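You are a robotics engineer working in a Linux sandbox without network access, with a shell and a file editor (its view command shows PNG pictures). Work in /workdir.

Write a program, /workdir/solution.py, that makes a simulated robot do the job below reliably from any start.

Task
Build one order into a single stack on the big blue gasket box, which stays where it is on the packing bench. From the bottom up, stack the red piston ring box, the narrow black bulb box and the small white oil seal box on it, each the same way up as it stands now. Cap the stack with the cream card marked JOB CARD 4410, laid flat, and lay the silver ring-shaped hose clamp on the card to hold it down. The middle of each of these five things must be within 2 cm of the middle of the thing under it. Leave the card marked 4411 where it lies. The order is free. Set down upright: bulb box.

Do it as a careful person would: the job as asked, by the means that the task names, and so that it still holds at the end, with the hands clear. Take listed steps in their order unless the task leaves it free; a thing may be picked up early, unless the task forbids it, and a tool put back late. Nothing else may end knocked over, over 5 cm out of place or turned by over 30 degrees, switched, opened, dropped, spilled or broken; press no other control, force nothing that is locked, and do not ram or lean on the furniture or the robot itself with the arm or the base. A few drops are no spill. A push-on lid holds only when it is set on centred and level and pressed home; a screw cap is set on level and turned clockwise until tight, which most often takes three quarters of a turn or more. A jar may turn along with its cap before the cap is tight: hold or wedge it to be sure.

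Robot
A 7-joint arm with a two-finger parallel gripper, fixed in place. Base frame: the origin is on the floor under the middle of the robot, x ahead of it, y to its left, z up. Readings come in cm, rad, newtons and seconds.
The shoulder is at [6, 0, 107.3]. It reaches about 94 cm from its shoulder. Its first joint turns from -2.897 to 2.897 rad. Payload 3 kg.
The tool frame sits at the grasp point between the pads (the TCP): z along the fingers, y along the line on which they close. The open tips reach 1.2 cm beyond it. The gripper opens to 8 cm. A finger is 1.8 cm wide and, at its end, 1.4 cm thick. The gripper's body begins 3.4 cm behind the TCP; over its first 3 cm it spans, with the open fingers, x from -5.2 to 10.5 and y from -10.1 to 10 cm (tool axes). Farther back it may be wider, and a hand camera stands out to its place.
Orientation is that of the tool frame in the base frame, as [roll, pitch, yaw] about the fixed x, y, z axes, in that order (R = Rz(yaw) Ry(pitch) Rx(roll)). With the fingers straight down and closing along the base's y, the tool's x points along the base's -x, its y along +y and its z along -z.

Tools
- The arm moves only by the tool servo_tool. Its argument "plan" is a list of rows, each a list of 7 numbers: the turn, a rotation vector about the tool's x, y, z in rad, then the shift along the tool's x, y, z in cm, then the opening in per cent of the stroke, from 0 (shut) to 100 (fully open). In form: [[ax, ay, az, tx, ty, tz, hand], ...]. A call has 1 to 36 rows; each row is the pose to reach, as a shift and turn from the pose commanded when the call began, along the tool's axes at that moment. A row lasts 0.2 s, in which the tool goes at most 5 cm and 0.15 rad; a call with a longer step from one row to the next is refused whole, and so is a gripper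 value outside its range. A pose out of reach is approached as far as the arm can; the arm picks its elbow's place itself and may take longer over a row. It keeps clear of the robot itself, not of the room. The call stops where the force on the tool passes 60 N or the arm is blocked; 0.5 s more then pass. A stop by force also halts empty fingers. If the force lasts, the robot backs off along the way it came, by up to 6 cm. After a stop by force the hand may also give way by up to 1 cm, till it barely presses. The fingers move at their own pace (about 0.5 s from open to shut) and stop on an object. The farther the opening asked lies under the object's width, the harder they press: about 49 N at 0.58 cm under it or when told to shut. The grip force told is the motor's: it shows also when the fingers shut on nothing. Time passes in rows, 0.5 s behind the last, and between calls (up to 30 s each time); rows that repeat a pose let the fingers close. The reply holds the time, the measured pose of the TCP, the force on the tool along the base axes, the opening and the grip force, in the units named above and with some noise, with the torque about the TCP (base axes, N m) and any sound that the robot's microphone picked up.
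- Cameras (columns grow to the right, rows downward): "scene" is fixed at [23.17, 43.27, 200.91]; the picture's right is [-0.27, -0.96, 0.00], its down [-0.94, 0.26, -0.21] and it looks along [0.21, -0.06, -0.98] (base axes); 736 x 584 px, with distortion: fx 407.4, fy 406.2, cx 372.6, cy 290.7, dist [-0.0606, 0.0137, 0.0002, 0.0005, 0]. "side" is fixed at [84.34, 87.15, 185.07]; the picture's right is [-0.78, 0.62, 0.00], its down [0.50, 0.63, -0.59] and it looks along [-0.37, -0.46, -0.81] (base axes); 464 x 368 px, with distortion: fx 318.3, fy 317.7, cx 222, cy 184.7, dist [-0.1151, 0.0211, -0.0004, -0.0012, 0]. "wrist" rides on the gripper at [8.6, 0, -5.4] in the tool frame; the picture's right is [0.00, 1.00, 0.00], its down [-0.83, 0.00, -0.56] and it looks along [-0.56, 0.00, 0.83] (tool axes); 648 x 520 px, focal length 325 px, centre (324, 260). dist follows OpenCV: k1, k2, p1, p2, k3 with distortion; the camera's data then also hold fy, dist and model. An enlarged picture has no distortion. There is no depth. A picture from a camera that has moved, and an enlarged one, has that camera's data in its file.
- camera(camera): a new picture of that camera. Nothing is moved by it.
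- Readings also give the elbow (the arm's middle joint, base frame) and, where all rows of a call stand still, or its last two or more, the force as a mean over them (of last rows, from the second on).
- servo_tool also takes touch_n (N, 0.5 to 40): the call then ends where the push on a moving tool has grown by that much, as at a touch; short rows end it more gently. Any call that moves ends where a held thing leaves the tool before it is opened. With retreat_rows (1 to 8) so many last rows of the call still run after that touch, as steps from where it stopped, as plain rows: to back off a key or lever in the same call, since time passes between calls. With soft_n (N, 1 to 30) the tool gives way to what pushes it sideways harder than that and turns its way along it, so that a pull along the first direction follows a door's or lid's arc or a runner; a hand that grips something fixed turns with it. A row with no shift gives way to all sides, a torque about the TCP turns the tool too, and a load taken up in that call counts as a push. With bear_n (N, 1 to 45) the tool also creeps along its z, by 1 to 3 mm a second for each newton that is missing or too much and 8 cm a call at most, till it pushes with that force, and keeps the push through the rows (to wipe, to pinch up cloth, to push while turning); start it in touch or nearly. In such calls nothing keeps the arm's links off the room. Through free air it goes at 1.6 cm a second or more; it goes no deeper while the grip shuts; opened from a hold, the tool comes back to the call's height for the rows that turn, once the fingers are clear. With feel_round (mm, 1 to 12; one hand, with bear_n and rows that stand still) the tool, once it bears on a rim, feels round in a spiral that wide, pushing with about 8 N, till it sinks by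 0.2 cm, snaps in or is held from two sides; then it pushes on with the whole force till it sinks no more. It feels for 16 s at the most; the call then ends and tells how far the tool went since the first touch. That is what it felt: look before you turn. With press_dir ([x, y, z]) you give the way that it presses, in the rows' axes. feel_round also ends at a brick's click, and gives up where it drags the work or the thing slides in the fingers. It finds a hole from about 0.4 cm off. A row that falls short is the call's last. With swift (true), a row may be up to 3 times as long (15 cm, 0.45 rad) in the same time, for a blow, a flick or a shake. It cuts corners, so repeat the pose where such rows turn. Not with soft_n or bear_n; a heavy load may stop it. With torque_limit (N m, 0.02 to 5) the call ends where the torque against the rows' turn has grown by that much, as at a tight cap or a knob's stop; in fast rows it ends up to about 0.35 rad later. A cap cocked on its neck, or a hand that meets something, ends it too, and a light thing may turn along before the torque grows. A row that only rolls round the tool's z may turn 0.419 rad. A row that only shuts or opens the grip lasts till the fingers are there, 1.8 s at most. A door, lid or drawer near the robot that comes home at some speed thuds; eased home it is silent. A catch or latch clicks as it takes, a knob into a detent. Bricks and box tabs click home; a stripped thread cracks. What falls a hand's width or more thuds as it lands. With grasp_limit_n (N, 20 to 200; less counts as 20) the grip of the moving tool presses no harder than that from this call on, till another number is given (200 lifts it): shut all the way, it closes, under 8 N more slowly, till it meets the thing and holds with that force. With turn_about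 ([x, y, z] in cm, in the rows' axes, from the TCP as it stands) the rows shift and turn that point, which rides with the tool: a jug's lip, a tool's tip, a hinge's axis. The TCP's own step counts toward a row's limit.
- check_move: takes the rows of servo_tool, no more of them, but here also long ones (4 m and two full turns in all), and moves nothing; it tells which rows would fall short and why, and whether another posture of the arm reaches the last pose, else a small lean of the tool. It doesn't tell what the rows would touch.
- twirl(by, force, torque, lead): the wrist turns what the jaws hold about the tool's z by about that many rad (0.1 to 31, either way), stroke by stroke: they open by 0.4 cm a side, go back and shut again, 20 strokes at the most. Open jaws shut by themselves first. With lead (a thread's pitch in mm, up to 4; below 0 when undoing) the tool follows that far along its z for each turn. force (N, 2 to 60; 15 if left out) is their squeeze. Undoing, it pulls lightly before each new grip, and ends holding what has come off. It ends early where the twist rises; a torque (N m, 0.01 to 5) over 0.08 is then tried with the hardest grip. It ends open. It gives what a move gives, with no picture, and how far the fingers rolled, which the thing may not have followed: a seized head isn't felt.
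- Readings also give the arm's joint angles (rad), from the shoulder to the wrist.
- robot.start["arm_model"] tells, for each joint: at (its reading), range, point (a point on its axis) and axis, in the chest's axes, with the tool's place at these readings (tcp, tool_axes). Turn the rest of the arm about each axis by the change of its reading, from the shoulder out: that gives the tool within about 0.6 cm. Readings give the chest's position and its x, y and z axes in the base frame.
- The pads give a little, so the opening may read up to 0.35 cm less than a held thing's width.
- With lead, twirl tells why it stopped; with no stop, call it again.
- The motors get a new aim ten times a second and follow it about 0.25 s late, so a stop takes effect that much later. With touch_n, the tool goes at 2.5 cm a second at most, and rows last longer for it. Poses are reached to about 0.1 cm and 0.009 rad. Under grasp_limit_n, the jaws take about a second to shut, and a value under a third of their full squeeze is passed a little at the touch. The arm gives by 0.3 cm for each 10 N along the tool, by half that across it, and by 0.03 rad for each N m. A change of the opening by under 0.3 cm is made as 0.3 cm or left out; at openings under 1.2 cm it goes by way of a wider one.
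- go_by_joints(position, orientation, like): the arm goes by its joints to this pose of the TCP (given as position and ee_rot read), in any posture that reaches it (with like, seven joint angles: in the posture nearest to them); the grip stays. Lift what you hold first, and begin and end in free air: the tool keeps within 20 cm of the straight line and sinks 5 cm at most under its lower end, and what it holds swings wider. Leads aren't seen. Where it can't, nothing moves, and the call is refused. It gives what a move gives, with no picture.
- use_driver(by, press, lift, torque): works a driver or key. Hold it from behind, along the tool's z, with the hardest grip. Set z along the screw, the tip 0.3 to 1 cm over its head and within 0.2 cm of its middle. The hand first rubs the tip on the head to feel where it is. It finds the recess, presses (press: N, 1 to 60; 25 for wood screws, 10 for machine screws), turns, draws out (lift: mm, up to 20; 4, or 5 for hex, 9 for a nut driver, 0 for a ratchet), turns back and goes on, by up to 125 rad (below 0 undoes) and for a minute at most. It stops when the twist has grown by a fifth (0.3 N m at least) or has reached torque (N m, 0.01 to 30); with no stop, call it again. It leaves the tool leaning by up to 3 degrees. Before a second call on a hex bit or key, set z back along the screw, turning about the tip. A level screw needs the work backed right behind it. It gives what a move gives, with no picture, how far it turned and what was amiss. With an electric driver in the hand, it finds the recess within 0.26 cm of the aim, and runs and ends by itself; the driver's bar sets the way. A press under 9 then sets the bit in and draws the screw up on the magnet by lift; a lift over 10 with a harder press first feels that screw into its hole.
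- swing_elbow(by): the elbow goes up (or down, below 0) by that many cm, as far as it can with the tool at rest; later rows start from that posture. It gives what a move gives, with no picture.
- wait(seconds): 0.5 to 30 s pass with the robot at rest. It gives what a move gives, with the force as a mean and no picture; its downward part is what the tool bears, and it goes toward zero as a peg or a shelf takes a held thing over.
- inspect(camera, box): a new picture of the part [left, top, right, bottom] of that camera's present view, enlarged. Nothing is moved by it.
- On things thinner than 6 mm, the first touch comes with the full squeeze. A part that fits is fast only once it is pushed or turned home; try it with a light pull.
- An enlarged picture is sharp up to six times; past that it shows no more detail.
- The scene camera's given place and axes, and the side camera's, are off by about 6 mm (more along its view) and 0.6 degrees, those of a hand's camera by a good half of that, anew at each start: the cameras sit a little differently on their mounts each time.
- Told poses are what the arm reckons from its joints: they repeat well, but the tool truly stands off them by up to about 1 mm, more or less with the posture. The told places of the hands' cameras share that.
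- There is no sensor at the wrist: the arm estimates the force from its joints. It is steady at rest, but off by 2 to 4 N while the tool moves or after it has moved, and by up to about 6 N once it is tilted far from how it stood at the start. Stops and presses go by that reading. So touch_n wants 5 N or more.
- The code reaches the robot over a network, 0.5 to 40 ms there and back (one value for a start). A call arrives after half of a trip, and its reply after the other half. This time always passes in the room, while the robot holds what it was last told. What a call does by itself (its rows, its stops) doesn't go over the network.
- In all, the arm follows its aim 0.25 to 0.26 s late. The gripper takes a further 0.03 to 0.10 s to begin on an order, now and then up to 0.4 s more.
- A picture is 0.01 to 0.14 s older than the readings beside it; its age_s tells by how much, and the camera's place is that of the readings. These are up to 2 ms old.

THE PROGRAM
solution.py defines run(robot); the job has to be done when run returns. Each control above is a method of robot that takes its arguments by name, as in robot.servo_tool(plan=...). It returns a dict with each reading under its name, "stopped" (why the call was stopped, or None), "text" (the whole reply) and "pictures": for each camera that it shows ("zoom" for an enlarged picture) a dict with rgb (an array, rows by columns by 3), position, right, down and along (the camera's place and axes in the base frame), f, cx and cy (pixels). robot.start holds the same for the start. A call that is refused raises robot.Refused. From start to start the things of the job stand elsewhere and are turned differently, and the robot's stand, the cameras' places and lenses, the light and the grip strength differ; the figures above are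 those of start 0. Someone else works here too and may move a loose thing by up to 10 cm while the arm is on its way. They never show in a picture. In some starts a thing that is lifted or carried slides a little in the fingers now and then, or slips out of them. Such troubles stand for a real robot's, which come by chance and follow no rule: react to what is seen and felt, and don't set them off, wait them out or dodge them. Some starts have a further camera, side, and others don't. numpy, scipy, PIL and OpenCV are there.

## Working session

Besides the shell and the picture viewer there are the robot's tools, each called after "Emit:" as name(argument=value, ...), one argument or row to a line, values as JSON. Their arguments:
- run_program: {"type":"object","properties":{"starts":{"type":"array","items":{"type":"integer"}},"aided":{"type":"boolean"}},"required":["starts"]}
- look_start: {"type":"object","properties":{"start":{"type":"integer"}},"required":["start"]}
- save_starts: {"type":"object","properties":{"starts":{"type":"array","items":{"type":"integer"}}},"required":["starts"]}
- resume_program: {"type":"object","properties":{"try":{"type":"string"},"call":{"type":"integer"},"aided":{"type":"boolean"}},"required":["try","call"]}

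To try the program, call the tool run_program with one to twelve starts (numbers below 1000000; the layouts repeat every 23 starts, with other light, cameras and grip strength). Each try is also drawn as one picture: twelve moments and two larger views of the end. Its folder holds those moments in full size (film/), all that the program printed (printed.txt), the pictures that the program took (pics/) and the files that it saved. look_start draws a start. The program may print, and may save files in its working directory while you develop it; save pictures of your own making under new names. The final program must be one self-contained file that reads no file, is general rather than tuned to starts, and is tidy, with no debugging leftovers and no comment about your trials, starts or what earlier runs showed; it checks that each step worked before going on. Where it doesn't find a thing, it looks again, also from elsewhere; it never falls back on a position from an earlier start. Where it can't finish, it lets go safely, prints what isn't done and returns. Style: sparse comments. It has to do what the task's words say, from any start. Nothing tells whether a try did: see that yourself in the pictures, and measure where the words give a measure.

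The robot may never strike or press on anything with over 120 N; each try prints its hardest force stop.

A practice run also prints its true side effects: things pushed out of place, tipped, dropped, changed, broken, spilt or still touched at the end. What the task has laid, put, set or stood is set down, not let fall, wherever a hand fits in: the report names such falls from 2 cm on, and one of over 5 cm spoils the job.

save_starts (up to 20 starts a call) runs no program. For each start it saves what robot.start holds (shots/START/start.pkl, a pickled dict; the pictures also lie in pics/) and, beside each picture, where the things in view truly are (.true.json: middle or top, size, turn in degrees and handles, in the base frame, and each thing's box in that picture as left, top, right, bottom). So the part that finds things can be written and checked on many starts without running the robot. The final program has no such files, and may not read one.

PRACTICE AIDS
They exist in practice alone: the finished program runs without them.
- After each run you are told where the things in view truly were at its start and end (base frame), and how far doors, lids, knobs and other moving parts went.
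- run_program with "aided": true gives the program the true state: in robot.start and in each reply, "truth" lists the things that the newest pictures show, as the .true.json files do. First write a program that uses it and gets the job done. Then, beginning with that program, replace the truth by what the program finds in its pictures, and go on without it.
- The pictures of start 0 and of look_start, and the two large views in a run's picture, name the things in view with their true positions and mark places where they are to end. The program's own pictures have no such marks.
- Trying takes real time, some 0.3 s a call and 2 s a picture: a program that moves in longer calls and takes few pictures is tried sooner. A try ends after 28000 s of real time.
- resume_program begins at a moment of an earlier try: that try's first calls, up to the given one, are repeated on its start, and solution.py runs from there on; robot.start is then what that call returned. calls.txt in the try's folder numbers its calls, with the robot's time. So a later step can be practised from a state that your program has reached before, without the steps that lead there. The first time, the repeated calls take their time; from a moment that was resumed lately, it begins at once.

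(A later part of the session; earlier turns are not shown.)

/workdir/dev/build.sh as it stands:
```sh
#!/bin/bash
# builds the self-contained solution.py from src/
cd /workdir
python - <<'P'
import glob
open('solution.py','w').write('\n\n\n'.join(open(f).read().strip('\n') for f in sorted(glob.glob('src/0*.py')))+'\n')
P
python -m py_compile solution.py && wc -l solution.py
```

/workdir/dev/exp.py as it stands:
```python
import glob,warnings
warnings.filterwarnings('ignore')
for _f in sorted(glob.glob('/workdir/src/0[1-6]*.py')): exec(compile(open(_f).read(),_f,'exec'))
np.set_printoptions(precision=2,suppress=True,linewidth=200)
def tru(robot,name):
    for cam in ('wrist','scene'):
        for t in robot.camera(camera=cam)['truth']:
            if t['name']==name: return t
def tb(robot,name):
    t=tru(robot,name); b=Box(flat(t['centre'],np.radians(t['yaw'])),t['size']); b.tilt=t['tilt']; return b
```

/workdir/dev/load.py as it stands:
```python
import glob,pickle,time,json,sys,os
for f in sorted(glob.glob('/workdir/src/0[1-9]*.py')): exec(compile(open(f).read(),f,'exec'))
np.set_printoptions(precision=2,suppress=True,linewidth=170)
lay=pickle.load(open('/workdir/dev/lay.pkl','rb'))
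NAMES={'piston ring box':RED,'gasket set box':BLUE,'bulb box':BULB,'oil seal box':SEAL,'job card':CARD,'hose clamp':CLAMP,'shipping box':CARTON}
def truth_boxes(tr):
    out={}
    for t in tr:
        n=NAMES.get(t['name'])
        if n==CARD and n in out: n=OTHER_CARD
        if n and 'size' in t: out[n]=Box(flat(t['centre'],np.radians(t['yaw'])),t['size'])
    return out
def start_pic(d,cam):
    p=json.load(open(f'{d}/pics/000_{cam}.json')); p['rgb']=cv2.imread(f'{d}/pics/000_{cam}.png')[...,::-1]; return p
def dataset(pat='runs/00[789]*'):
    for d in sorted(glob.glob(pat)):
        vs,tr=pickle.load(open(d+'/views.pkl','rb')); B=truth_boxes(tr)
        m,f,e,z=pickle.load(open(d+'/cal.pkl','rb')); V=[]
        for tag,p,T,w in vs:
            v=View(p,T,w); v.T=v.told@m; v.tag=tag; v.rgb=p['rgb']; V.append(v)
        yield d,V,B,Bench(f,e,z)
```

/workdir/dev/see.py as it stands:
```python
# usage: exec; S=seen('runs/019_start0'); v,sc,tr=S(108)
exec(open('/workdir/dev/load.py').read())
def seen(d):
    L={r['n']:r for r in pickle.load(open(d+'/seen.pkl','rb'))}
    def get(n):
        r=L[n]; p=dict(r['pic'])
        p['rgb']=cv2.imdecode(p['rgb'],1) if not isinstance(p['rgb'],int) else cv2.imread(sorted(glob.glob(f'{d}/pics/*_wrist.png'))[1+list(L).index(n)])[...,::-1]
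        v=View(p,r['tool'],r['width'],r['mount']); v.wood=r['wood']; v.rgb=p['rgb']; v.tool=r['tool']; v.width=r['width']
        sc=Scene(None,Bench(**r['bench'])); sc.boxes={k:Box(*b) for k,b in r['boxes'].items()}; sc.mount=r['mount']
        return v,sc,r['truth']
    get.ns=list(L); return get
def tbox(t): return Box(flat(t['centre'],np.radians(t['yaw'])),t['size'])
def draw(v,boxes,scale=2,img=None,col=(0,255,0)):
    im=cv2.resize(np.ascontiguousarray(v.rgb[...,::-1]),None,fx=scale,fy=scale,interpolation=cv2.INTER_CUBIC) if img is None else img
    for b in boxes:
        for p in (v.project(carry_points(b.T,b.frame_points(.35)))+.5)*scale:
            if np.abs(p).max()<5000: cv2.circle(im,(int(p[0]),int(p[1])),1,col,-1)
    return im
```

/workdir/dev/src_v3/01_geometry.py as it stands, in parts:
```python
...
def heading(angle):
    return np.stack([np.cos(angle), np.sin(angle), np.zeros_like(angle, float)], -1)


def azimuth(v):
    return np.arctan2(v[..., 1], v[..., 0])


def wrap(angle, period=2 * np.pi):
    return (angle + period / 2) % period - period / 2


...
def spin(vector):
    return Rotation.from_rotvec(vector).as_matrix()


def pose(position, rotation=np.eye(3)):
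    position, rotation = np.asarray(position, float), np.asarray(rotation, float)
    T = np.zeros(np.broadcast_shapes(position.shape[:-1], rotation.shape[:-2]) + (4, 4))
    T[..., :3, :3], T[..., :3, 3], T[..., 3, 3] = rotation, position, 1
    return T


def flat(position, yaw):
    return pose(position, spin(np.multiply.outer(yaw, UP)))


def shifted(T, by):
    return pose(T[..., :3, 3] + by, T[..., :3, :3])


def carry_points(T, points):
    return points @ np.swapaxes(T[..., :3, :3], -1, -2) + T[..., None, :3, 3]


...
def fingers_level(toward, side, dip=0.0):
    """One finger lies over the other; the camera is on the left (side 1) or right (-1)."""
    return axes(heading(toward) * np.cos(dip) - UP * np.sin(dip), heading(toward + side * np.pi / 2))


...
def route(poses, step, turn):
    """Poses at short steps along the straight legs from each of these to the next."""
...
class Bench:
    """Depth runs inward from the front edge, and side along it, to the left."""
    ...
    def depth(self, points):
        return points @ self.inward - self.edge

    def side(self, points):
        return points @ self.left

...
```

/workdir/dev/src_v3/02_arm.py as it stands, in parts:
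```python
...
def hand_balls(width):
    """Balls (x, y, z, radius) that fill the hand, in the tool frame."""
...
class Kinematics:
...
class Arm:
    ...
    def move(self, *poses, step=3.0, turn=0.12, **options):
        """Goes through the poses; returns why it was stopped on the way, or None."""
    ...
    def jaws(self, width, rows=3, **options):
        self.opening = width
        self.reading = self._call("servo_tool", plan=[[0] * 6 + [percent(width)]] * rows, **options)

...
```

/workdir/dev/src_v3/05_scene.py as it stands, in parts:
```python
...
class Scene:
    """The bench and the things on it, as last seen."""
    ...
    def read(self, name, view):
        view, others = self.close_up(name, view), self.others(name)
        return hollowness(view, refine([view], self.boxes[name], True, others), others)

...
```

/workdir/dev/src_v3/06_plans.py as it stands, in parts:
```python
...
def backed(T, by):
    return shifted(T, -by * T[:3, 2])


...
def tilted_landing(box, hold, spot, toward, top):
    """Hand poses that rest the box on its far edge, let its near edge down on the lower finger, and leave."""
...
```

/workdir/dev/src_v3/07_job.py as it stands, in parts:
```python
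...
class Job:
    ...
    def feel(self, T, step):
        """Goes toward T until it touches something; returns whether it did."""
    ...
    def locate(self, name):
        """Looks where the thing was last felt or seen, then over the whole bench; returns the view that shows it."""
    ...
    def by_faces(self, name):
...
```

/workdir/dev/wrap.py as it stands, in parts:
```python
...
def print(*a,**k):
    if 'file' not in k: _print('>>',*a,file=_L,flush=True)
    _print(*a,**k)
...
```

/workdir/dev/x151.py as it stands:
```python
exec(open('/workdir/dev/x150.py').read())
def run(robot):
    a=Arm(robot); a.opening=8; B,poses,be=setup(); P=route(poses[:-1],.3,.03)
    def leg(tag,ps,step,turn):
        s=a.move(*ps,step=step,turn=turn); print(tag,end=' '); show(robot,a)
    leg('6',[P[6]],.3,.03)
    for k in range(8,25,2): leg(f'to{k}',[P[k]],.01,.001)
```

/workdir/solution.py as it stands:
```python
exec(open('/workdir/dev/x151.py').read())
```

Emit:
resume_program(
  try="067_start150",
  call=66,
  aided=true,
)

```text
start 150: the program ran to its end; ended at 230 s after 39 calls; force stops 0; side effects: none; picture: runs/073_start150/film.png
truly, at the start (base frame, cm): piston ring box middle [80.7, 21.2, 88.6], turned -15.0 degrees; gasket set box middle [57.5, 34.6, 88.8], turned -137.0 degrees; bulb box middle [44.3, 55.0, 91.1], turned 11.0 degrees; oil seal box middle [36.4, 47.0, 88.6], turned 165.0 degrees; job card middle [24.2, 72.1, 87.1], turned -41.0 degrees; hose clamp middle [32.1, 62.8, 87.7], turned 86.0 degrees
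truly, at the end (base frame, cm): piston ring box middle [57.5, 34.6, 92.1], turned 11.0 degrees; gasket set box middle [57.5, 34.6, 88.8], turned -137.0 degrees; bulb box middle [44.3, 55.0, 91.1], turned 11.0 degrees; oil seal box middle [36.4, 47.0, 88.6], turned 165.0 degrees; job card middle [24.2, 72.1, 87.1], turned -41.0 degrees; hose clamp middle [32.1, 62.8, 87.7], turned 86.0 degrees; packing bench top centre drawer middle [63.6, 48.8, 74.6], slid to 0.0 (shut 0.0, open 40.0); packing bench middle centre drawer middle [63.6, 48.8, 63.1], slid to 0.0 (shut 0.0, open 40.0); shipping box middle [63.6, 67.3, 93.6], turned -41.0 degrees; label printer print button middle [99.9, 35.0, 96.9], slid to -0.0 (shut 0.0, open 0.6)
truly, parts that move: packing bench top centre drawer slides from 0 (shut) to 400 (open) mm: 0 at the start, 0 to 0 on the way, 0 at the end; label printer print button slides from 0 (shut) to 6 (open) mm: -0 at the start, -0 to -0 on the way, -0 at the end; packing bench middle centre drawer slides from 0 (shut) to 400 (open) mm: 0 at the start, 0 to 0 on the way, 0 at the end
6 [57.93 32.08 96.01] dip 0.68 [-0.3  1.7  0. ] None [([57.5, 34.5, 93.2], 14), ([57.5, 34.6, 88.8], 0)]
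to8 [57.97 31.77 95.8 ] dip 0.73 [-0.5  2.3 -1.5] None [([57.5, 34.5, 93.1], 12), ([57.5, 34.6, 88.8], 0)]
to10 [58.03 31.63 95.67] dip 0.78 [ 0.2  0.4 -0.9] None [([57.6, 34.5, 92.9], 10), ([57.5, 34.6, 88.8], 0)]
to12 [58.05 31.67 95.57] dip 0.83 [-0.7  0.3 -1.7] None [([57.5, 34.5, 92.1], 0), ([57.5, 34.6, 88.8], 0)]
to14 [57.94 31.9  95.3 ] dip 0.89 [-0.1  1.  -0.9] None [([57.5, 34.6, 92.1], 0), ([57.5, 34.6, 88.8], 0)]
to16 [57.91 31.98 95.11] dip 0.94 [ 0.3 -0.4  0.7] None [([57.5, 34.6, 92.1], 0), ([57.5, 34.6, 88.8], 0)]
to18 [57.97 32.   94.89] dip 1.0 [-0.6  1.1 -0.3] None [([57.5, 34.6, 92.1], 0), ([57.5, 34.6, 88.8], 0)]
to20 [57.95 32.07 94.82] dip 1.04 [-0.7  0.8 -1.1] None [([57.5, 34.6, 92.1], 0), ([57.5, 34.6, 88.8], 0)]
to22 [58.05 31.61 94.76] dip 1.05 [-1.9  0.9 -1.6] None [([57.5, 34.6, 92.1], 0), ([57.5, 34.6, 88.8], 0)]
to24 [58.14 30.95 94.74] dip 1.05 [-0.2  2.1 -1. ] None [([57.5, 34.6, 92.1], 0), ([57.5, 34.6, 88.8], 0)]
```

```bash
cd /workdir; cat > dev/x163.py <<'E'
exec(open('/workdir/dev/exp.py').read()); exec(open('/workdir/src/07_job.py').read())
import pickle,time,json
CFG=json.load(open('/workdir/dev/cfg.json'))
def stage(box,hold,spot,toward,top,stages):
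    hand, ahead, across = np.linalg.inv(hold), heading(toward), heading(toward + np.pi / 2)
    middle = np.array([*spot[:2], top]) - 0.4 * ahead
    lying = flat(middle + UP * box.size[2] / 2, toward - np.round(azimuth(hand[:3, 2]) / (np.pi / 2)) * np.pi / 2)
    length, level = 10, lying @ hand; pivot = middle + ahead * length / 2; balls = hand_balls(STROKE); poses=[]
    for dip, under, yaw, step, turn in stages:
        R = spin(UP*yaw) @ spin(across * dip) @ level[:3, :3]
        T = pose(pivot + ahead * (under - length) - R @ [0, -np.sign(level[2, 1]) * STROKE / 2, TIP], R)
        lowest = (carry_points(T, balls[:, :3])[:, 2] - balls[:, 3])[balls[:, 2] > 0].min()
        poses.append((shifted(T, UP * (top + 0.5 - lowest)),step,turn))
    return poses
def run(robot):
    J=Job.__new__(Job); a=J.arm=Arm(robot); J.kinematics=Kinematics(pickle.load(open(f'/workdir/shots/{CFG["lay"]}/start.pkl','rb'))); J.shoulder=J.kinematics.shoulder
    r=pickle.load(open(f'/workdir/runs/{CFG["like"]}/seen.pkl','rb'))[8]; be=J.bench=Bench(**r['bench']); sc=J.scene=Scene(a,be); sc.boxes={k:Box(*b) for k,b in r['boxes'].items()}
    J.held=None; J.held_width=3; J.slipped_at={}; J.last_look=lambda n:np.zeros(3); L=open('log.txt','w')
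    def red():
        t=[t for t in a.reading.get('truth',[]) if t['name']=='piston ring box'] or [tru(robot,'piston ring box')]
        sc.boxes[RED]=Box(flat([*t[0]['centre'][:2],be.z+1.5],np.radians(t[0]['yaw'])),SIZES[RED]); assert t[0]['tilt']<5,t; return sc.boxes[RED]
    dz=tru(robot,'piston ring box')['centre'][2]-1.5-be.z; be.z+=dz
    for b in sc.boxes.values(): b.T[2,3]+=dz
    J.examine=lambda n:red(); red(); J.by_faces(RED); R0=a.pose[:3,:3]; toward=azimuth(R0[:,2]); ahead=heading(toward); side=np.sign(np.cross(R0[:,2],R0[:,0])[2])
    spot=be.at(2.4,be.side(red().middle)); res={k:[] for k in CFG['variants']}; t0=time.time(); rg=np.random.default_rng()
    try:
      for i in range(CFG['n']):
        key=list(res)[i%len(res)]; box=red(); tw=toward+rg.normal(0,.02)
        land=tilted_landing(box,J.hold,spot,tw,be.z)[0]
        a.move(shifted(a.pose,2*UP),shifted(land,2*UP),shifted(land,.5*UP),step=1.5,turn=.1); J.feel(shifted(land,-.8*UP),.15); a.jaws(8,rows=5); J.held=None
        path=[a.pose]
        for T,step,turn in stage(box,J.hold,spot,tw,be.z,CFG['variants'][key]): path+=list(route([path[-1],T],step,turn)[1:])
        s=a.move(*path[1:],step=4.9,turn=.14); d=(red().middle-spot)@ahead; res[key].append(d); print(i,key,round(d,1),(s or '')[:18],file=L,flush=True)
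        if s or d>1.6: print('EVENT',i,key,round(d,1),(s or '')[:18])
        for _ in range(3):
            box=red(); depth=be.depth(box.middle); t=toward+wrap(box.yaw-toward,np.pi/2); bite=min(1.8,4.55-depth/np.cos(t-be.facing)-abs(np.tan(t-be.facing)))
            if bite<.5: a.move(backed(a.pose,5)); J.by_faces(RED); break
            G=pose(box.middle+.15*UP-heading(t)*(5-bite+1.2),fingers_level(t,side)); a.opening=6.6
            a.move(shifted(a.pose,-3*ahead),backed(G,4),G,step=2); a.jaws(0,rows=7,grasp_limit_n=38)
            if bite>1.55: J.hold=np.linalg.inv(a.pose)@box.T; J.hold[1,3]=0; break
            a.move(backed(G,2.1-bite),step=.5); a.jaws(6.6)
        if time.time()-t0>CFG['time']: break
    finally:
        for k,v in res.items(): v=np.array(v); print(k,len(v),'median',np.median(v).round(2),'p5/p95',np.percentile(v,[5,95]))
E
cat > dev/cfg.json <<'E'
{"lay":2,"like":"057_start117","n":100,"time":900,"variants":{"A":[[0.65,1.6,0,0.3,0.03],[0.75,0.5,0,0.3,0.03],[1.05,0,0,0.3,0.03],[1.05,-1.2,0,0.3,0.03]]}}
E
echo "exec(open('/workdir/dev/x163.py').read())" > solution.py; sed -n '36,56p' runs/071_start163/calls.txt | tr '\n' ' '
```

```text
36 71.1 s go_by_joints 37 71.1 s check_move 38 73.2 s servo_tool 39 73.3 s camera 40 79.0 s servo_tool 41 80.9 s servo_tool 42 85.8 s servo_tool 43 87.8 s servo_tool 44 90.1 s servo_tool 45 92.9 s go_by_joints 46 92.9 s check_move 47 93.9 s wait 48 94.0 s camera 49 98.5 s go_by_joints 50 98.5 s check_move 51 101.3 s servo_tool 52 101.3 s camera 53 103.1 s servo_tool 54 106.0 s servo_tool 55 108.1 s servo_tool 56 108.3 s check_move 
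```

Emit:
resume_program(
  try="071_start163",
  call=48,
  aided=true,
)

```text
start 163: the program ran to its end; ended at 825 s after 286 calls; force stops 0; side effects: ring box is still touched; picture: runs/074_start163/film.png
truly, at the start (base frame, cm): piston ring box middle [81.9, 20.8, 90.1], turned -56.0 degrees; gasket set box middle [60.1, 40.1, 90.4], turned 7.0 degrees; bulb box middle [21.3, 69.2, 92.6], turned -168.0 degrees; oil seal box middle [49.7, 62.2, 90.1], turned 107.0 degrees; job card middle [28.9, 76.4, 88.7], turned -42.0 degrees; hose clamp middle [38.1, 70.6, 89.2], turned -44.0 degrees
truly, at the end (base frame, cm): piston ring box middle [76.0, 16.8, 90.2], turned -41.0 degrees; gasket set box middle [60.1, 40.1, 90.4], turned 7.0 degrees; bulb box middle [21.3, 69.2, 92.6], turned -168.0 degrees; oil seal box middle [49.7, 62.2, 90.1], turned 107.0 degrees; job card middle [28.9, 76.4, 88.7], turned -42.0 degrees; hose clamp middle [38.1, 70.6, 89.2], turned -44.0 degrees; label printer print button middle [103.9, 38.0, 98.4], slid to -0.0 (shut 0.0, open 0.6); packing bench top centre drawer middle [67.8, 52.5, 76.2], slid to 0.0 (shut 0.0, open 40.0)
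truly, parts that move: packing bench top centre drawer slides from 0 (shut) to 400 (open) mm: 0 at the start, 0 to 0 on the way, 0 at the end; label printer print button slides from 0 (shut) to 6 (open) mm: -0 at the start, -0 to -0 on the way, -0 at the end; label printer lid turns from 0 (shut) to 95 (open) degrees: -0 at the start, -0 to -0 on the way, -0 at the end; packing bench top right drawer slides from 0 (shut) to 400 (open) mm: 0 at the start, 0 to 0 on the way, 0 at the end; packing bench middle centre drawer slides from 0 (shut) to 400 (open) mm: 0 at the start, 0 to 0 on the way, 0 at the end
A 36 median 0.31 p5/p95 [0.17 0.77]
```

```bash
cd /workdir && python - <<'E'
s=open('dev/x163.py').read(); s=s[:s.index('def run(robot)')]
s+='''def run(robot):
    J=Job.__new__(Job); a=J.arm=Arm(robot); J.kinematics=Kinematics(pickle.load(open('/workdir/shots/12/start.pkl','rb'))); J.shoulder=J.kinematics.shoulder
    r={r['n']:r for r in pickle.load(open('/workdir/runs/067_start150/seen.pkl','rb'))}[56]; be=J.bench=Bench(**r['bench']); sc=J.scene=Scene(a,be); sc.boxes={k:Box(*b) for k,b in r['boxes'].items()}
    sc.mount=r['mount']; sc.lost=set(); J.held=None; J.held_width=3; J.slipped_at={}; J.doubted={}; L=open('log.txt','w')
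    J.by_faces(RED); R0=a.pose[:3,:3]; toward=be.facing; ahead=heading(toward); side=np.sign(np.cross(R0[:,2],R0[:,0])[2]); box=sc.boxes[RED]
    spot=be.at(2.0,be.side(box.middle)); res={k:[] for k in CFG['variants']}; t0=time.time(); rg=np.random.default_rng()
    try:
      for i in range(CFG['n']):
        key=list(res)[i%len(res)]; tw=toward+rg.normal(0,.01)
        land=tilted_landing(box,J.hold,spot,tw,be.z)[0]
        a.move(shifted(a.pose,1.5*UP),shifted(land,1.5*UP),shifted(land,.3*UP),land,step=1.5,turn=.12); a.jaws(8,rows=4); J.held=None
        path=[a.pose]
        for T,step,turn in stage(box,J.hold,spot+ahead*rg.uniform(0,.6),tw,be.z,CFG['variants'][key]): path+=list(route([path[-1],T],step,turn)[1:])
        s=a.move(*path[1:],step=4.9,turn=.14)
        box=sc.boxes[RED]=Box(flat(spot+.8*ahead+1.5*UP,toward),box.size)
        G=pose(box.middle+.15*UP-ahead*(5-1.75+1.2),fingers_level(toward,side)); a.opening=.3
        a.move(shifted(a.pose,-3*ahead),backed(G,4),*[backed(G,d) for d in (2.8,2.4,2.1,1.9,1.75)],step=3)
        a.opening=6.6; a.move(*[backed(G,2.4)]*4,G,step=1); a.jaws(0,rows=6,grasp_limit_n=38); J.hold=np.linalg.inv(a.pose)@box.T; J.hold[1,3]=0
        bad=abs(a.width-2.95)>.3; res[key].append(bad or bool(s)); print(i,key,bad,(s or '')[:18],round(time.time()-t0),file=L,flush=True)
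        if bad:
            a.jaws(6.6); a.move(backed(a.pose,5)); J.locate(RED); sc.tumbled={}; d=sc.boxes[RED].middle-spot
            print('EVENT',i,key,round(d@ahead,1),round(d@be.left,1),(s or '')[:18]); J.by_faces(RED); box=sc.boxes[RED]
        elif s: print('STOP',i,key,s[:18])
        if time.time()-t0>CFG['time']: break
    finally:
        for k,v in res.items(): print(k,sum(v),'of',len(v))
'''
open('dev/x163.py','w').write(s)
E
sed -i 's/"n":100,"time":900/"n":400,"time":1500/' dev/cfg.json
```

```text
(no output)
```

Emit:
resume_program(
  try="067_start150",
  call=52,
)

```text
start 150: the program crashed; ended at 1285 s after 461 calls; force stops 0; side effects: ring box tipped; ring box on the floor; ring box was dropped, not set down; piston ring box was let fall 87 cm into its place; picture: runs/075_start150/film.png
truly, at the start (base frame, cm): piston ring box middle [80.7, 21.2, 88.6], turned -15.0 degrees; gasket set box middle [57.5, 34.6, 88.8], turned -137.0 degrees; bulb box middle [44.3, 55.0, 91.1], turned 11.0 degrees; oil seal box middle [36.4, 47.0, 88.6], turned 165.0 degrees; job card middle [24.2, 72.1, 87.1], turned -41.0 degrees; hose clamp middle [32.1, 62.8, 87.7], turned 86.0 degrees
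truly, at the end (base frame, cm): 
truly, parts that move: label printer print button slides from 0 (shut) to 6 (open) mm: -0 at the start, -0 to -0 on the way, -0 at the end; label printer lid turns from 0 (shut) to 95 (open) degrees: -0 at the start, -0 to -0 on the way, -0 at the end; packing bench top centre drawer slides from 0 (shut) to 400 (open) mm: 0 at the start, 0 to 0 on the way, 0 at the end; packing bench middle centre drawer slides from 0 (shut) to 400 (open) mm: 0 at the start, 0 to 0 on the way, 0 at the end
A 1 of 61
Traceback (most recent call last):
  File "<string>", line 35, in run
  File "<string>", line 139, in locate
<run_path>.Setback: the piston ring box isn't found
```

```bash
cd /workdir; tail -3 runs/075_start150/log.txt; python - <<'E'
exec(open('/workdir/dev/see.py').read())
out=[]
for d in sorted(glob.glob('runs/0*')):
    if int(d[5:8])<37: continue
    try: L=pickle.load(open(d+'/seen.pkl','rb'))
    except: continue
    for r in L:
        if abs(r['width']-2.95)<.3 and abs(np.arcsin(-r['tool'][2,2].clip(-1,1))-.65)<.03 and abs(r['tool'][2,0])<.1:
            out.append((round(np.degrees(azimuth(r['tool'][:3,2]))),d.split('start')[1],int(np.sign(r['tool'][2,1])))); break
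print(len(out),' '.join(f"{a}:{s}{'' if g>0 else '*'}" for a,s,g in sorted(out)))
E
```

```text
58 A False  1432
59 A False  1458
60 A True  1483
87 -9:139* 10:86 23:155 27:132 27:86 28:86 29:86 31:109 31:86 49:73 49:87 57:85 59:71 59:83 59:89 61:77 65:154 65:78 65:79 67:123 67:151 68:77 69:160 70:146 74:119 75:80 78:142 78:96 79:141 80:118 81:95 83:126 83:82 84:103 84:149 84:84 87:74 91:124 92:105 92:130 92:82 92:82 92:82 93:110 93:120 93:133 93:143 93:147 93:82 94:107 94:71 94:94 95:117 95:153 95:97 97:156 100:122 100:145 101:104 101:116 101:127 101:150 101:81 101:93 105:157 105:99 106:111 106:76 106:88 107:88 108:102 108:102 108:125 108:134 110:113 110:148 110:159 110:90 111:114 111:158 111:89 113:112 114:137 117:108 118:173 126:106 128:152
```

```bash
cd /workdir && dev/build.sh; cmp solution.py dev/solution_v3.py && wc -l solution.py src/*.py
```

```text
1707 solution.py
  1707 solution.py
   182 src/01_geometry.py
   212 src/02_arm.py
   129 src/03_camera.py
   270 src/04_finders.py
   200 src/05_scene.py
   229 src/06_plans.py
   475 src/07_job.py
  3404 total
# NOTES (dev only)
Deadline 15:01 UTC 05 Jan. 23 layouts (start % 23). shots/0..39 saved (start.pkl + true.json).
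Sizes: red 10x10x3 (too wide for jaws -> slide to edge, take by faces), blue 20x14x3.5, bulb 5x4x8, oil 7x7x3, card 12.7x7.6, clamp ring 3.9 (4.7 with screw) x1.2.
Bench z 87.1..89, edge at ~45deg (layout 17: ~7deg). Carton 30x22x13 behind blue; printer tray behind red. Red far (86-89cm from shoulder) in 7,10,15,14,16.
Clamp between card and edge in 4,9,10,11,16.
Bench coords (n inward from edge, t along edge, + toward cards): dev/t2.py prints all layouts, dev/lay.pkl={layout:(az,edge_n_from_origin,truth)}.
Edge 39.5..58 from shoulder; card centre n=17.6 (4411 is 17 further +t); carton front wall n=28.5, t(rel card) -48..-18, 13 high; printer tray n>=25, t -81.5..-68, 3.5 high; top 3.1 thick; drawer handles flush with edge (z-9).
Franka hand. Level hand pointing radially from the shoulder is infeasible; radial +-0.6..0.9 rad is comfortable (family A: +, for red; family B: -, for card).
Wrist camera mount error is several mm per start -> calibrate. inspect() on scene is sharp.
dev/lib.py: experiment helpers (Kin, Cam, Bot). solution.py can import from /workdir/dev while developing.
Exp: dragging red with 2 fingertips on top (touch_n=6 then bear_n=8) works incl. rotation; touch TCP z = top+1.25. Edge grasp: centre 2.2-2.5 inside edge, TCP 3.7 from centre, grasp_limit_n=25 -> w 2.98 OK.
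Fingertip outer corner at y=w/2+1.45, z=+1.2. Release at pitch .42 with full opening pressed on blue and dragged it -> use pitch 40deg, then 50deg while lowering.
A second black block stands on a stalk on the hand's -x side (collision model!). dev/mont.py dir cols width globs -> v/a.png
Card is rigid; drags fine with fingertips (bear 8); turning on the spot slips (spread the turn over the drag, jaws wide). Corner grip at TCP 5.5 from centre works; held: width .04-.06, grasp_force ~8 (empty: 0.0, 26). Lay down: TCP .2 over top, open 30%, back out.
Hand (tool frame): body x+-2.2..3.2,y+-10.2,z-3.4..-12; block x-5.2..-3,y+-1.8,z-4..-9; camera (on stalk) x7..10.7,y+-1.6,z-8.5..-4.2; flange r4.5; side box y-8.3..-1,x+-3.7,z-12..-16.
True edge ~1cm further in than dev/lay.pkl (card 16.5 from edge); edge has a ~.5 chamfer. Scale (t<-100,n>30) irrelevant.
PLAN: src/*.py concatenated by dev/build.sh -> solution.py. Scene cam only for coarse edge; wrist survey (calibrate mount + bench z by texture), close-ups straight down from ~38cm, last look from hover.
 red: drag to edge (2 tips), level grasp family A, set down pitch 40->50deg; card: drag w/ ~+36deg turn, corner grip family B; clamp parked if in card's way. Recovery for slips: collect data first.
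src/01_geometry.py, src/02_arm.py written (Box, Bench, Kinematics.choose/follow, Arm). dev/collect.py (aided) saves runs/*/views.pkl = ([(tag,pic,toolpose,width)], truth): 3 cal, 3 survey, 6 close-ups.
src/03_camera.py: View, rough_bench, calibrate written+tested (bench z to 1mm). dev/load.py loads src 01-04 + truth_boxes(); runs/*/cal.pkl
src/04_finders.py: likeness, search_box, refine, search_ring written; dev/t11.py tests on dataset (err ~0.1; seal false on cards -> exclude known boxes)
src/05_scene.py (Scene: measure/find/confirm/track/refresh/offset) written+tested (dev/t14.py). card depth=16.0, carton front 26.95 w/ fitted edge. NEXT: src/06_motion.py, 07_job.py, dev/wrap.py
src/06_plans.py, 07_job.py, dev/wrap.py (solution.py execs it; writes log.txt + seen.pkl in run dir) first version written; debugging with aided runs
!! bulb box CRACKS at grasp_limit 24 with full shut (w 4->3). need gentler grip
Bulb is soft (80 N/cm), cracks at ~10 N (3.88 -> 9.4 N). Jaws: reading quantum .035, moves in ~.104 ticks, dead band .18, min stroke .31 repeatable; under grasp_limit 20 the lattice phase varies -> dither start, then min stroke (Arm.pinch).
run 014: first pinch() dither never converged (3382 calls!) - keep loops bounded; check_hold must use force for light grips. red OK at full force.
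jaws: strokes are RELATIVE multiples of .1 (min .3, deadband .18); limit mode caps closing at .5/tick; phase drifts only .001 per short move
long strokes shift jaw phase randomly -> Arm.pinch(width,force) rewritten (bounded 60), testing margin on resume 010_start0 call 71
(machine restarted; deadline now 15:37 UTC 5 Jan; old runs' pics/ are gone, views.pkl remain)
bulb data (ask:width/N): 3.94:3.95/2, 3.91:3.95/2.5, 3.88:3.95/3.6, 3.84:CRACK; other test ask 3.9:3.88/9.4. phase shuffling by long strokes unreliable.
```

```bash
cd /workdir && cat src/06_plans.py
```

```text
# ---------------------------------------------------------------- planning
# A plan is a list of options (cost, poses, details) for Kinematics.choose.

OVERHANG_DEPTH = 2.0    # how far inside the edge a thing's middle stays when it is slid out
TURN_RADIUS = 6.5       # of the curves along which things are pushed
TILT = 0.65             # of the piston ring box as it is set down on its far edge
STEEP = 1.05            # of the fingers as the box slides off them
SAG = 3.5               # how far a carried thing may slide down in the fingers unnoticed
LEANS = (0, 0.2, 0.4, 0.55, 0.7, -0.2, -0.4, -0.55)


def dearer(options, by):
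    return [(cost + by, poses, details) for cost, poses, details in options]


def backed(T, by):
    return shifted(T, -by * T[:3, 2])


def lifted(T, z, shoulder):
    """The pose at that height, drawn in as far as the arm's reach asks for."""
    wrist = backed(T, 21)[:3, 3] - shoulder
    rise, radius = z - T[2, 3], np.hypot(*wrist[:2])
    allowed = np.sqrt(max(np.linalg.norm(wrist), 70) ** 2 - (wrist[2] + rise) ** 2)
    return shifted(T, UP * rise - heading(azimuth(wrist)) * max(0, radius - allowed))


def load_room(poses, box, boxes):
    """Clearance of a box whose frame takes these poses."""
    return room(carry_points(poses, box.frame_points()), 0, boxes)


def ways_in(scene, name, T, width, cost, turned=None):
    """Options for that grip from above: hover and grip; details: the opening, the width, the box as it is to stand."""
    box, options = scene.boxes[name], []
    obstacles = [other for other in scene.obstacles(name) if other.top > box.foot + 0.3]
    hover = backed(T, (box.top + 4.5 - T[2, 3]) / max(-T[2, 2], 0.5))
    for opening in {min(STROKE, width + 2.4), min(STROKE, width + 1.2)}:
        clear = min(hand_room(route([hover, T, shifted(T, 5 * UP)], 1.5, 1), opening, obstacles).min(), 2)
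        if clear > 0.3 and opening > width + 0.5:
            tight = opening < min(STROKE, width + 2)
            options.append((cost + 0.8 * (2 - clear) + 0.4 * tight, [hover, T], (opening, width, turned or box)))
    return options


def grips_from_above(scene, name):
    box, options = scene.boxes[name], []
    floor = [scene.bench.block(-30, box.foot - scene.bench.z)]
    if name == CLAMP:
        ways = [(turn + k * np.pi, box.size[0], abs(turn)) for k in (0, 1) for turn in (0, -0.3, 0.3, -0.55, 0.55)]
    else:
        ways = [(k * np.pi / 2, box.size[1 - k % 2], 0) for k in range(4)]
    for (side, width, cost), lean in itertools.product(ways, LEANS):
        T = box.T @ pose(UP * (box.size[2] / 2 - 2.6 + 2.3 * abs(lean)), fingers_down(side, lean))
        T = shifted(T, UP * max(0, (0.15 if name == CLAMP else 0.45) - hand_room(T, STROKE, floor)))
        options += ways_in(scene, name, T, width, cost + 1.2 * abs(lean))
    return options


def grips_to_turn(scene, name):
    """Slanted grips on an upper edge, from which a quarter turn brings the box's top upward."""
    box, up, options = scene.boxes[name], scene.tumbled[name], []
    for k, lean in itertools.product(range(4), (0.8, -0.8)):
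        R = fingers_down(k * np.pi / 2, lean)
        T = box.T @ pose(np.round(-R[:, 2]) * np.maximum(box.size / 2 - 2, 0.5), R)
        turned = box.stood(box.T[:3, :2] @ -R[:2, 2])
        ground = Box(backed(turned.T, turned.size[2] / 2 + 50), (100, 100, 100))
        helps = up[2] < -0.7 or up @ turned.T[:3, 2] > 0.7
        if helps and hand_room(T, STROKE, [ground, scene.bench.block(0, 0)]) > 0.3:
            options += ways_in(scene, name, T, box.size[1 - k % 2], 0, turned)
    return options


def grips_by_faces(scene, name, box, towards):
    """Options: view, approach and grip of a thing that overhangs; details as for ways_in."""
    opening, options = 3.2 if name == CARD else 6.6, []
    obstacles = [other for other in scene.obstacles(name) if other.distance(box.middle) < 30]
    shifts = grid(np.arange(2.6, 7, 0.15), np.arange(-5.4, 5.5, 0.45) if name == CARD else (0,))
    for toward, side in itertools.product(towards, (1, -1)):
        places = box.middle + 0.15 * UP - shifts @ [heading(toward), heading(toward + np.pi / 2)]
        poses = pose(places, fingers_level(toward, side))
        bite = box.inset(carry_points(poses, np.array([[-0.5, 0, 0.6], [0.5, 0, 0.6]]))).min(1)
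        if name == CARD:
            beside = (np.abs(shifts) - [TIP, 0.9]).max(1) - SIZES[SEAL][0] / 2
            costs = np.where((bite > 0.4) & (beside > -0.2), ramp(bite, 1.2, 0.4) + 2 * ramp(beside, 0.9, 0), np.inf)
        else:
            askew = wrap(toward - box.yaw, np.pi / 2)
            costs = np.where((bite > 0.8) & (bite < 1.4), 3 * abs(bite - 1.2) + 4 * askew ** 2, np.inf)
        poses, costs = poses[np.isfinite(costs)], costs[np.isfinite(costs)]
        clear = np.minimum(hand_room(poses, opening, obstacles), hand_room(poses, box.size[2] + 0.5, obstacles))
        if (clear > 0.25).any():
            costs = np.where(clear > 0.25, costs + ramp(clear, 0.45, 0.25) / 2, np.inf)
            T = poses[costs.argmin()]
            path = [shifted(backed(T, 5), 6 * UP), backed(T, 5), T]
            if hand_room(route(path, 2, 1), opening, obstacles + [box]).min() > 0.25:
                options.append((costs.min(), path, (opening, box.size[2], box.stood(scene.tumbled.get(name, UP)))))
    return options


def way_to_edge(bench, box, angles):
    """A box's poses as it is pushed over the edge along a curve, a straight and a curve, or None.

    The angles are those of its rear side against the bench's facing: at first, on the straight, and at last.
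    """
    first, last = (np.linspace(a, b, int(abs(b - a) * TURN_RADIUS + 1.99)) for a, b in zip(angles, angles[1:]))
    turns = np.r_[first, last]
    between, lengths = (turns[1:] + turns[:-1]) / 2, np.abs(np.diff(turns)) * TURN_RADIUS
    lengths[len(first) - 1] = (bench.depth(box.middle) - OVERHANG_DEPTH - lengths @ np.cos(between)) / np.cos(angles[1])
    if lengths.min() < 0:
        return None
    shifts = np.cumsum([np.zeros(3), *(heading(bench.facing + between) * lengths[:, None])], 0)
    return flat(box.middle - shifts, box.yaw + turns - turns[0])


def slides(scene, name, rear):
    """Options: the grip that would follow a push on the side with that azimuth; details: the thing's way."""
    bench, box, options = scene.bench, scene.boxes[name], []
    obstacles, first = scene.others(name) + scene.clutter, wrap(rear - bench.facing)
    least = min(0.7, load_room(box.T, box, obstacles) - 0.15)
    for straight, last in grid((first, 0, -0.3, 0.3, -0.6, 0.6, -0.9, 0.9), (first, 0, -0.25, 0.25, -0.5, 0.5)):
        way = way_to_edge(bench, box, (first, straight, last)) if abs(straight) < 1 else None
        clear = [-1] if way is None else load_room(route(way, 1.0, 0.1), box, obstacles)
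        if min(clear) > least:
            turning = (abs(straight - first) + abs(last - straight)) * (1.5 if name == CARD else 0.3)
            options.append((turning + 0.8 * ramp(clear[len(clear) // 3:], 2.5, 0.3).max(), way, bench.facing + last))
    return [(cost + more, poses, way) for cost, way, last in sorted(options, key=rank)[:20]
            for more, poses, _ in grips_by_faces(scene, name, Box(way[-1], box.size),
                                                 bench.facing + np.array([-0.3, 0, 0.3]) if name == CARD else [last])]


def along_with(scene, name, way, T, opening, run_up=0):
    """The poses (view, hover, start, way, hover) of a hand that goes with the thing from pose T, and their cost."""
    box = scene.boxes[name]
    hand_way, start = way @ np.linalg.inv(box.T) @ T, shifted(T, run_up)
    view = backed(pose([*box.middle[:2], box.top], T[:3, :3]), 8)
    path = [view, shifted(start, UP * (box.top + 3.2 - T[2, 3])), start, *hand_way, shifted(hand_way[-1], 5 * UP)]
    obstacles = [other for other in scene.obstacles(name) if other.top > box.foot + 0.03]
    clear = min(hand_room(route(path, 3, 0.3), opening, obstacles).min(), 2,
                hand_room(np.array([start, T]), opening, [box, scene.bench.block(0, 0)], fingers=False).min())
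    return path, 0.6 * (2 - clear) if clear > 0.3 else np.inf


def pushes(scene, name, way, rear):
    """Options for pushing on the side with that azimuth; details: the opening, and the force downward."""
    box, options = scene.boxes[name], []
    size = box.stood(heading(rear)).size
    edge = box.middle + box.stood(heading(rear)).T[:3, 2] * size[2] / 2 + box.T[:3, 2] * box.size[2] / 2
    opening, force = (3.0, 12) if box.top < scene.bench.z + 0.5 else (6.0, 0)
    jut = max(0, -heading(rear) @ box.T[:3, 2]) * box.size[2]
    for camera, lean in itertools.product((1, -1), (0.08, 0.2, 0.3, 0.42, 0.55) + (-0.2, -0.4, -0.6) * (force == 0)):
        R, sink = fingers_down(rear + (camera < 0) * np.pi, camera * lean), min(box.height, 1.6 - abs(lean))
        corner = edge + heading(rear) * (sink * max(0, np.tan(lean)) + jut) - UP * sink
        T = pose(corner - R @ [-0.9 * camera, 0, TIP], R)
        path, cost = along_with(scene, name, way, T, opening, 0.6 * heading(rear))
        if np.isfinite(cost):
            options.append((cost + 2 * abs(lean), path, (opening, force)))
    return options


def pushes_down(scene, name):
    """Options for pushing a thing off what it lies or leans on, or for tipping it over where it stands on edge."""
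    box, up, options = scene.boxes[name], scene.tumbled.get(name, UP), []
    lying, obstacles = box.stood(up), scene.others(name) + scene.clutter
    if abs(up[2]) < 0.3:
        ways = [(0, azimuth(up), 5, 7), (2, azimuth(-up), 5, 7)]
    else:
        ways = [(0.3 * far, box.yaw + k * np.pi / 2, far, far) for k in range(4) for far in range(4, 22, 2)]
    for cost, rear, length, far in ways:
        landed = flat([*(box.middle - far * heading(rear))[:2], scene.bench.z + lying.size[2] / 2], box.yaw)
        clear = load_room(landed, lying, obstacles)
        if box.height > 1 and scene.bench.depth(landed[:3, 3]) > 4 and (clear > 1 or far > length):
            way = np.array([box.T, shifted(box.T, -length * heading(rear))])
            options += dearer(pushes(scene, name, way, rear), cost + 4 * ramp(clear, 2, -1))
    return options


def drags(scene, name, shift, force):
    """Options for drawing the thing along by its top, which may slip; details as for pushes."""
    box, options = scene.boxes[name], []
    way = np.array([box.T, shifted(box.T, shift)])
    for side, lean, ahead in grid(np.arange(16) * np.pi / 8, (0, 0.2, 0.4, 0.55, 0.65, -0.2, -0.4), (0, 1.5, 3)):
        R = fingers_down(side, lean)
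        T = pose(box.middle + ahead * unit(shift) + UP * box.size[2] / 2 - R @ [-0.8 * np.sign(lean), 0, TIP], R)
        path, cost = along_with(scene, name, way, T, 2.0)
        if np.isfinite(cost):
            options.append((cost + 1.2 * abs(lean) + 2 * (lean > 0.6) + 0.4 * ahead, path, (2.0, force)))
    return options


def crossing(scene, name, hold, width, start, end, shoulder):
    """The lowest free way for a held thing from one hand pose to above another, or None."""
    box, obstacles = scene.boxes[name], scene.obstacles(name)
    for z in max(start[2, 3], end[2, 3]) + SAG + np.arange(1.5, 22, 2):
        way = [shifted(start, 4 * UP), lifted(start, z, shoulder),
               lifted(end, z, shoulder), shifted(end, (SAG + 0.5) * UP)]
        poses, across = route(way[1:], 2.5, 0.2), route(way[1:3], 2.5, 0.2)
        loads = np.concatenate([poses @ hold, shifted(across @ hold, -SAG * UP)])
        if min(hand_room(poses, width, obstacles).min(), load_room(loads, box, obstacles).min()) > 1.2:
            return way
    return None


def tilted_landing(box, hold, spot, toward, top):
    """Hand poses that rest the box on its far edge, let its near edge down on the lower finger, and leave."""
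    hand, ahead, across = np.linalg.inv(hold), heading(toward), heading(toward + np.pi / 2)
    middle = np.array([*spot[:2], top]) - 0.4 * ahead       # it glides ahead a little
    lying = flat(middle + UP * box.size[2] / 2, toward - np.round(azimuth(hand[:3, 2]) / (np.pi / 2)) * np.pi / 2)
    length, level = abs(ahead @ lying[:3, :3]) @ box.size, lying @ hand
    pivot = middle + ahead * length / 2
    poses = [pose(pivot, spin(across * TILT)) @ pose(-pivot) @ level]
    balls = hand_balls(STROKE)
    for dip, under in ((TILT, 1.6), (TILT + 0.1, 0.5), (STEEP, 0), (STEEP, -1.2)):
        R = spin(across * dip) @ level[:3, :3]
        T = pose(pivot + ahead * (under - length) - R @ [0, -np.sign(level[2, 1]) * STROKE / 2, TIP], R)
        lowest = (carry_points(T, balls[:, :3])[:, 2] - balls[:, 3])[balls[:, 2] > 0].min()
        poses.append(shifted(T, UP * (top + 0.5 - lowest)))
    return poses + [backed(poses[-1], 6)]


def card_landings(scene, hold, spot, level):
    """Landings (cost, poses) for the card; the lower finger has to stay beside what it is laid on."""
    hand, obstacles, landings = np.linalg.inv(hold), scene.obstacles(CARD), []
    for toward, back in itertools.product(scene.bench.facing + np.arange(-1.3, 1.35, 0.1), (0, 0.3, 0.6, 0.9)):
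        card = flat([*spot[:2], level + 0.25], toward - azimuth(hand[:3, 2]))
        T = card @ shifted(hand, back * unit(hand[:3, 3] * [1, 1, 0]))
        clear = min(hand_room(T, 0.1, obstacles), hand_room(np.array([T, backed(T, 5)]), 2.4, obstacles).min())
        if clear > 0.35:
            landings.append((1.5 * back + 2 * ramp(clear, 0.8, 0.35), [T, backed(T, 5)]))
    return landings
```

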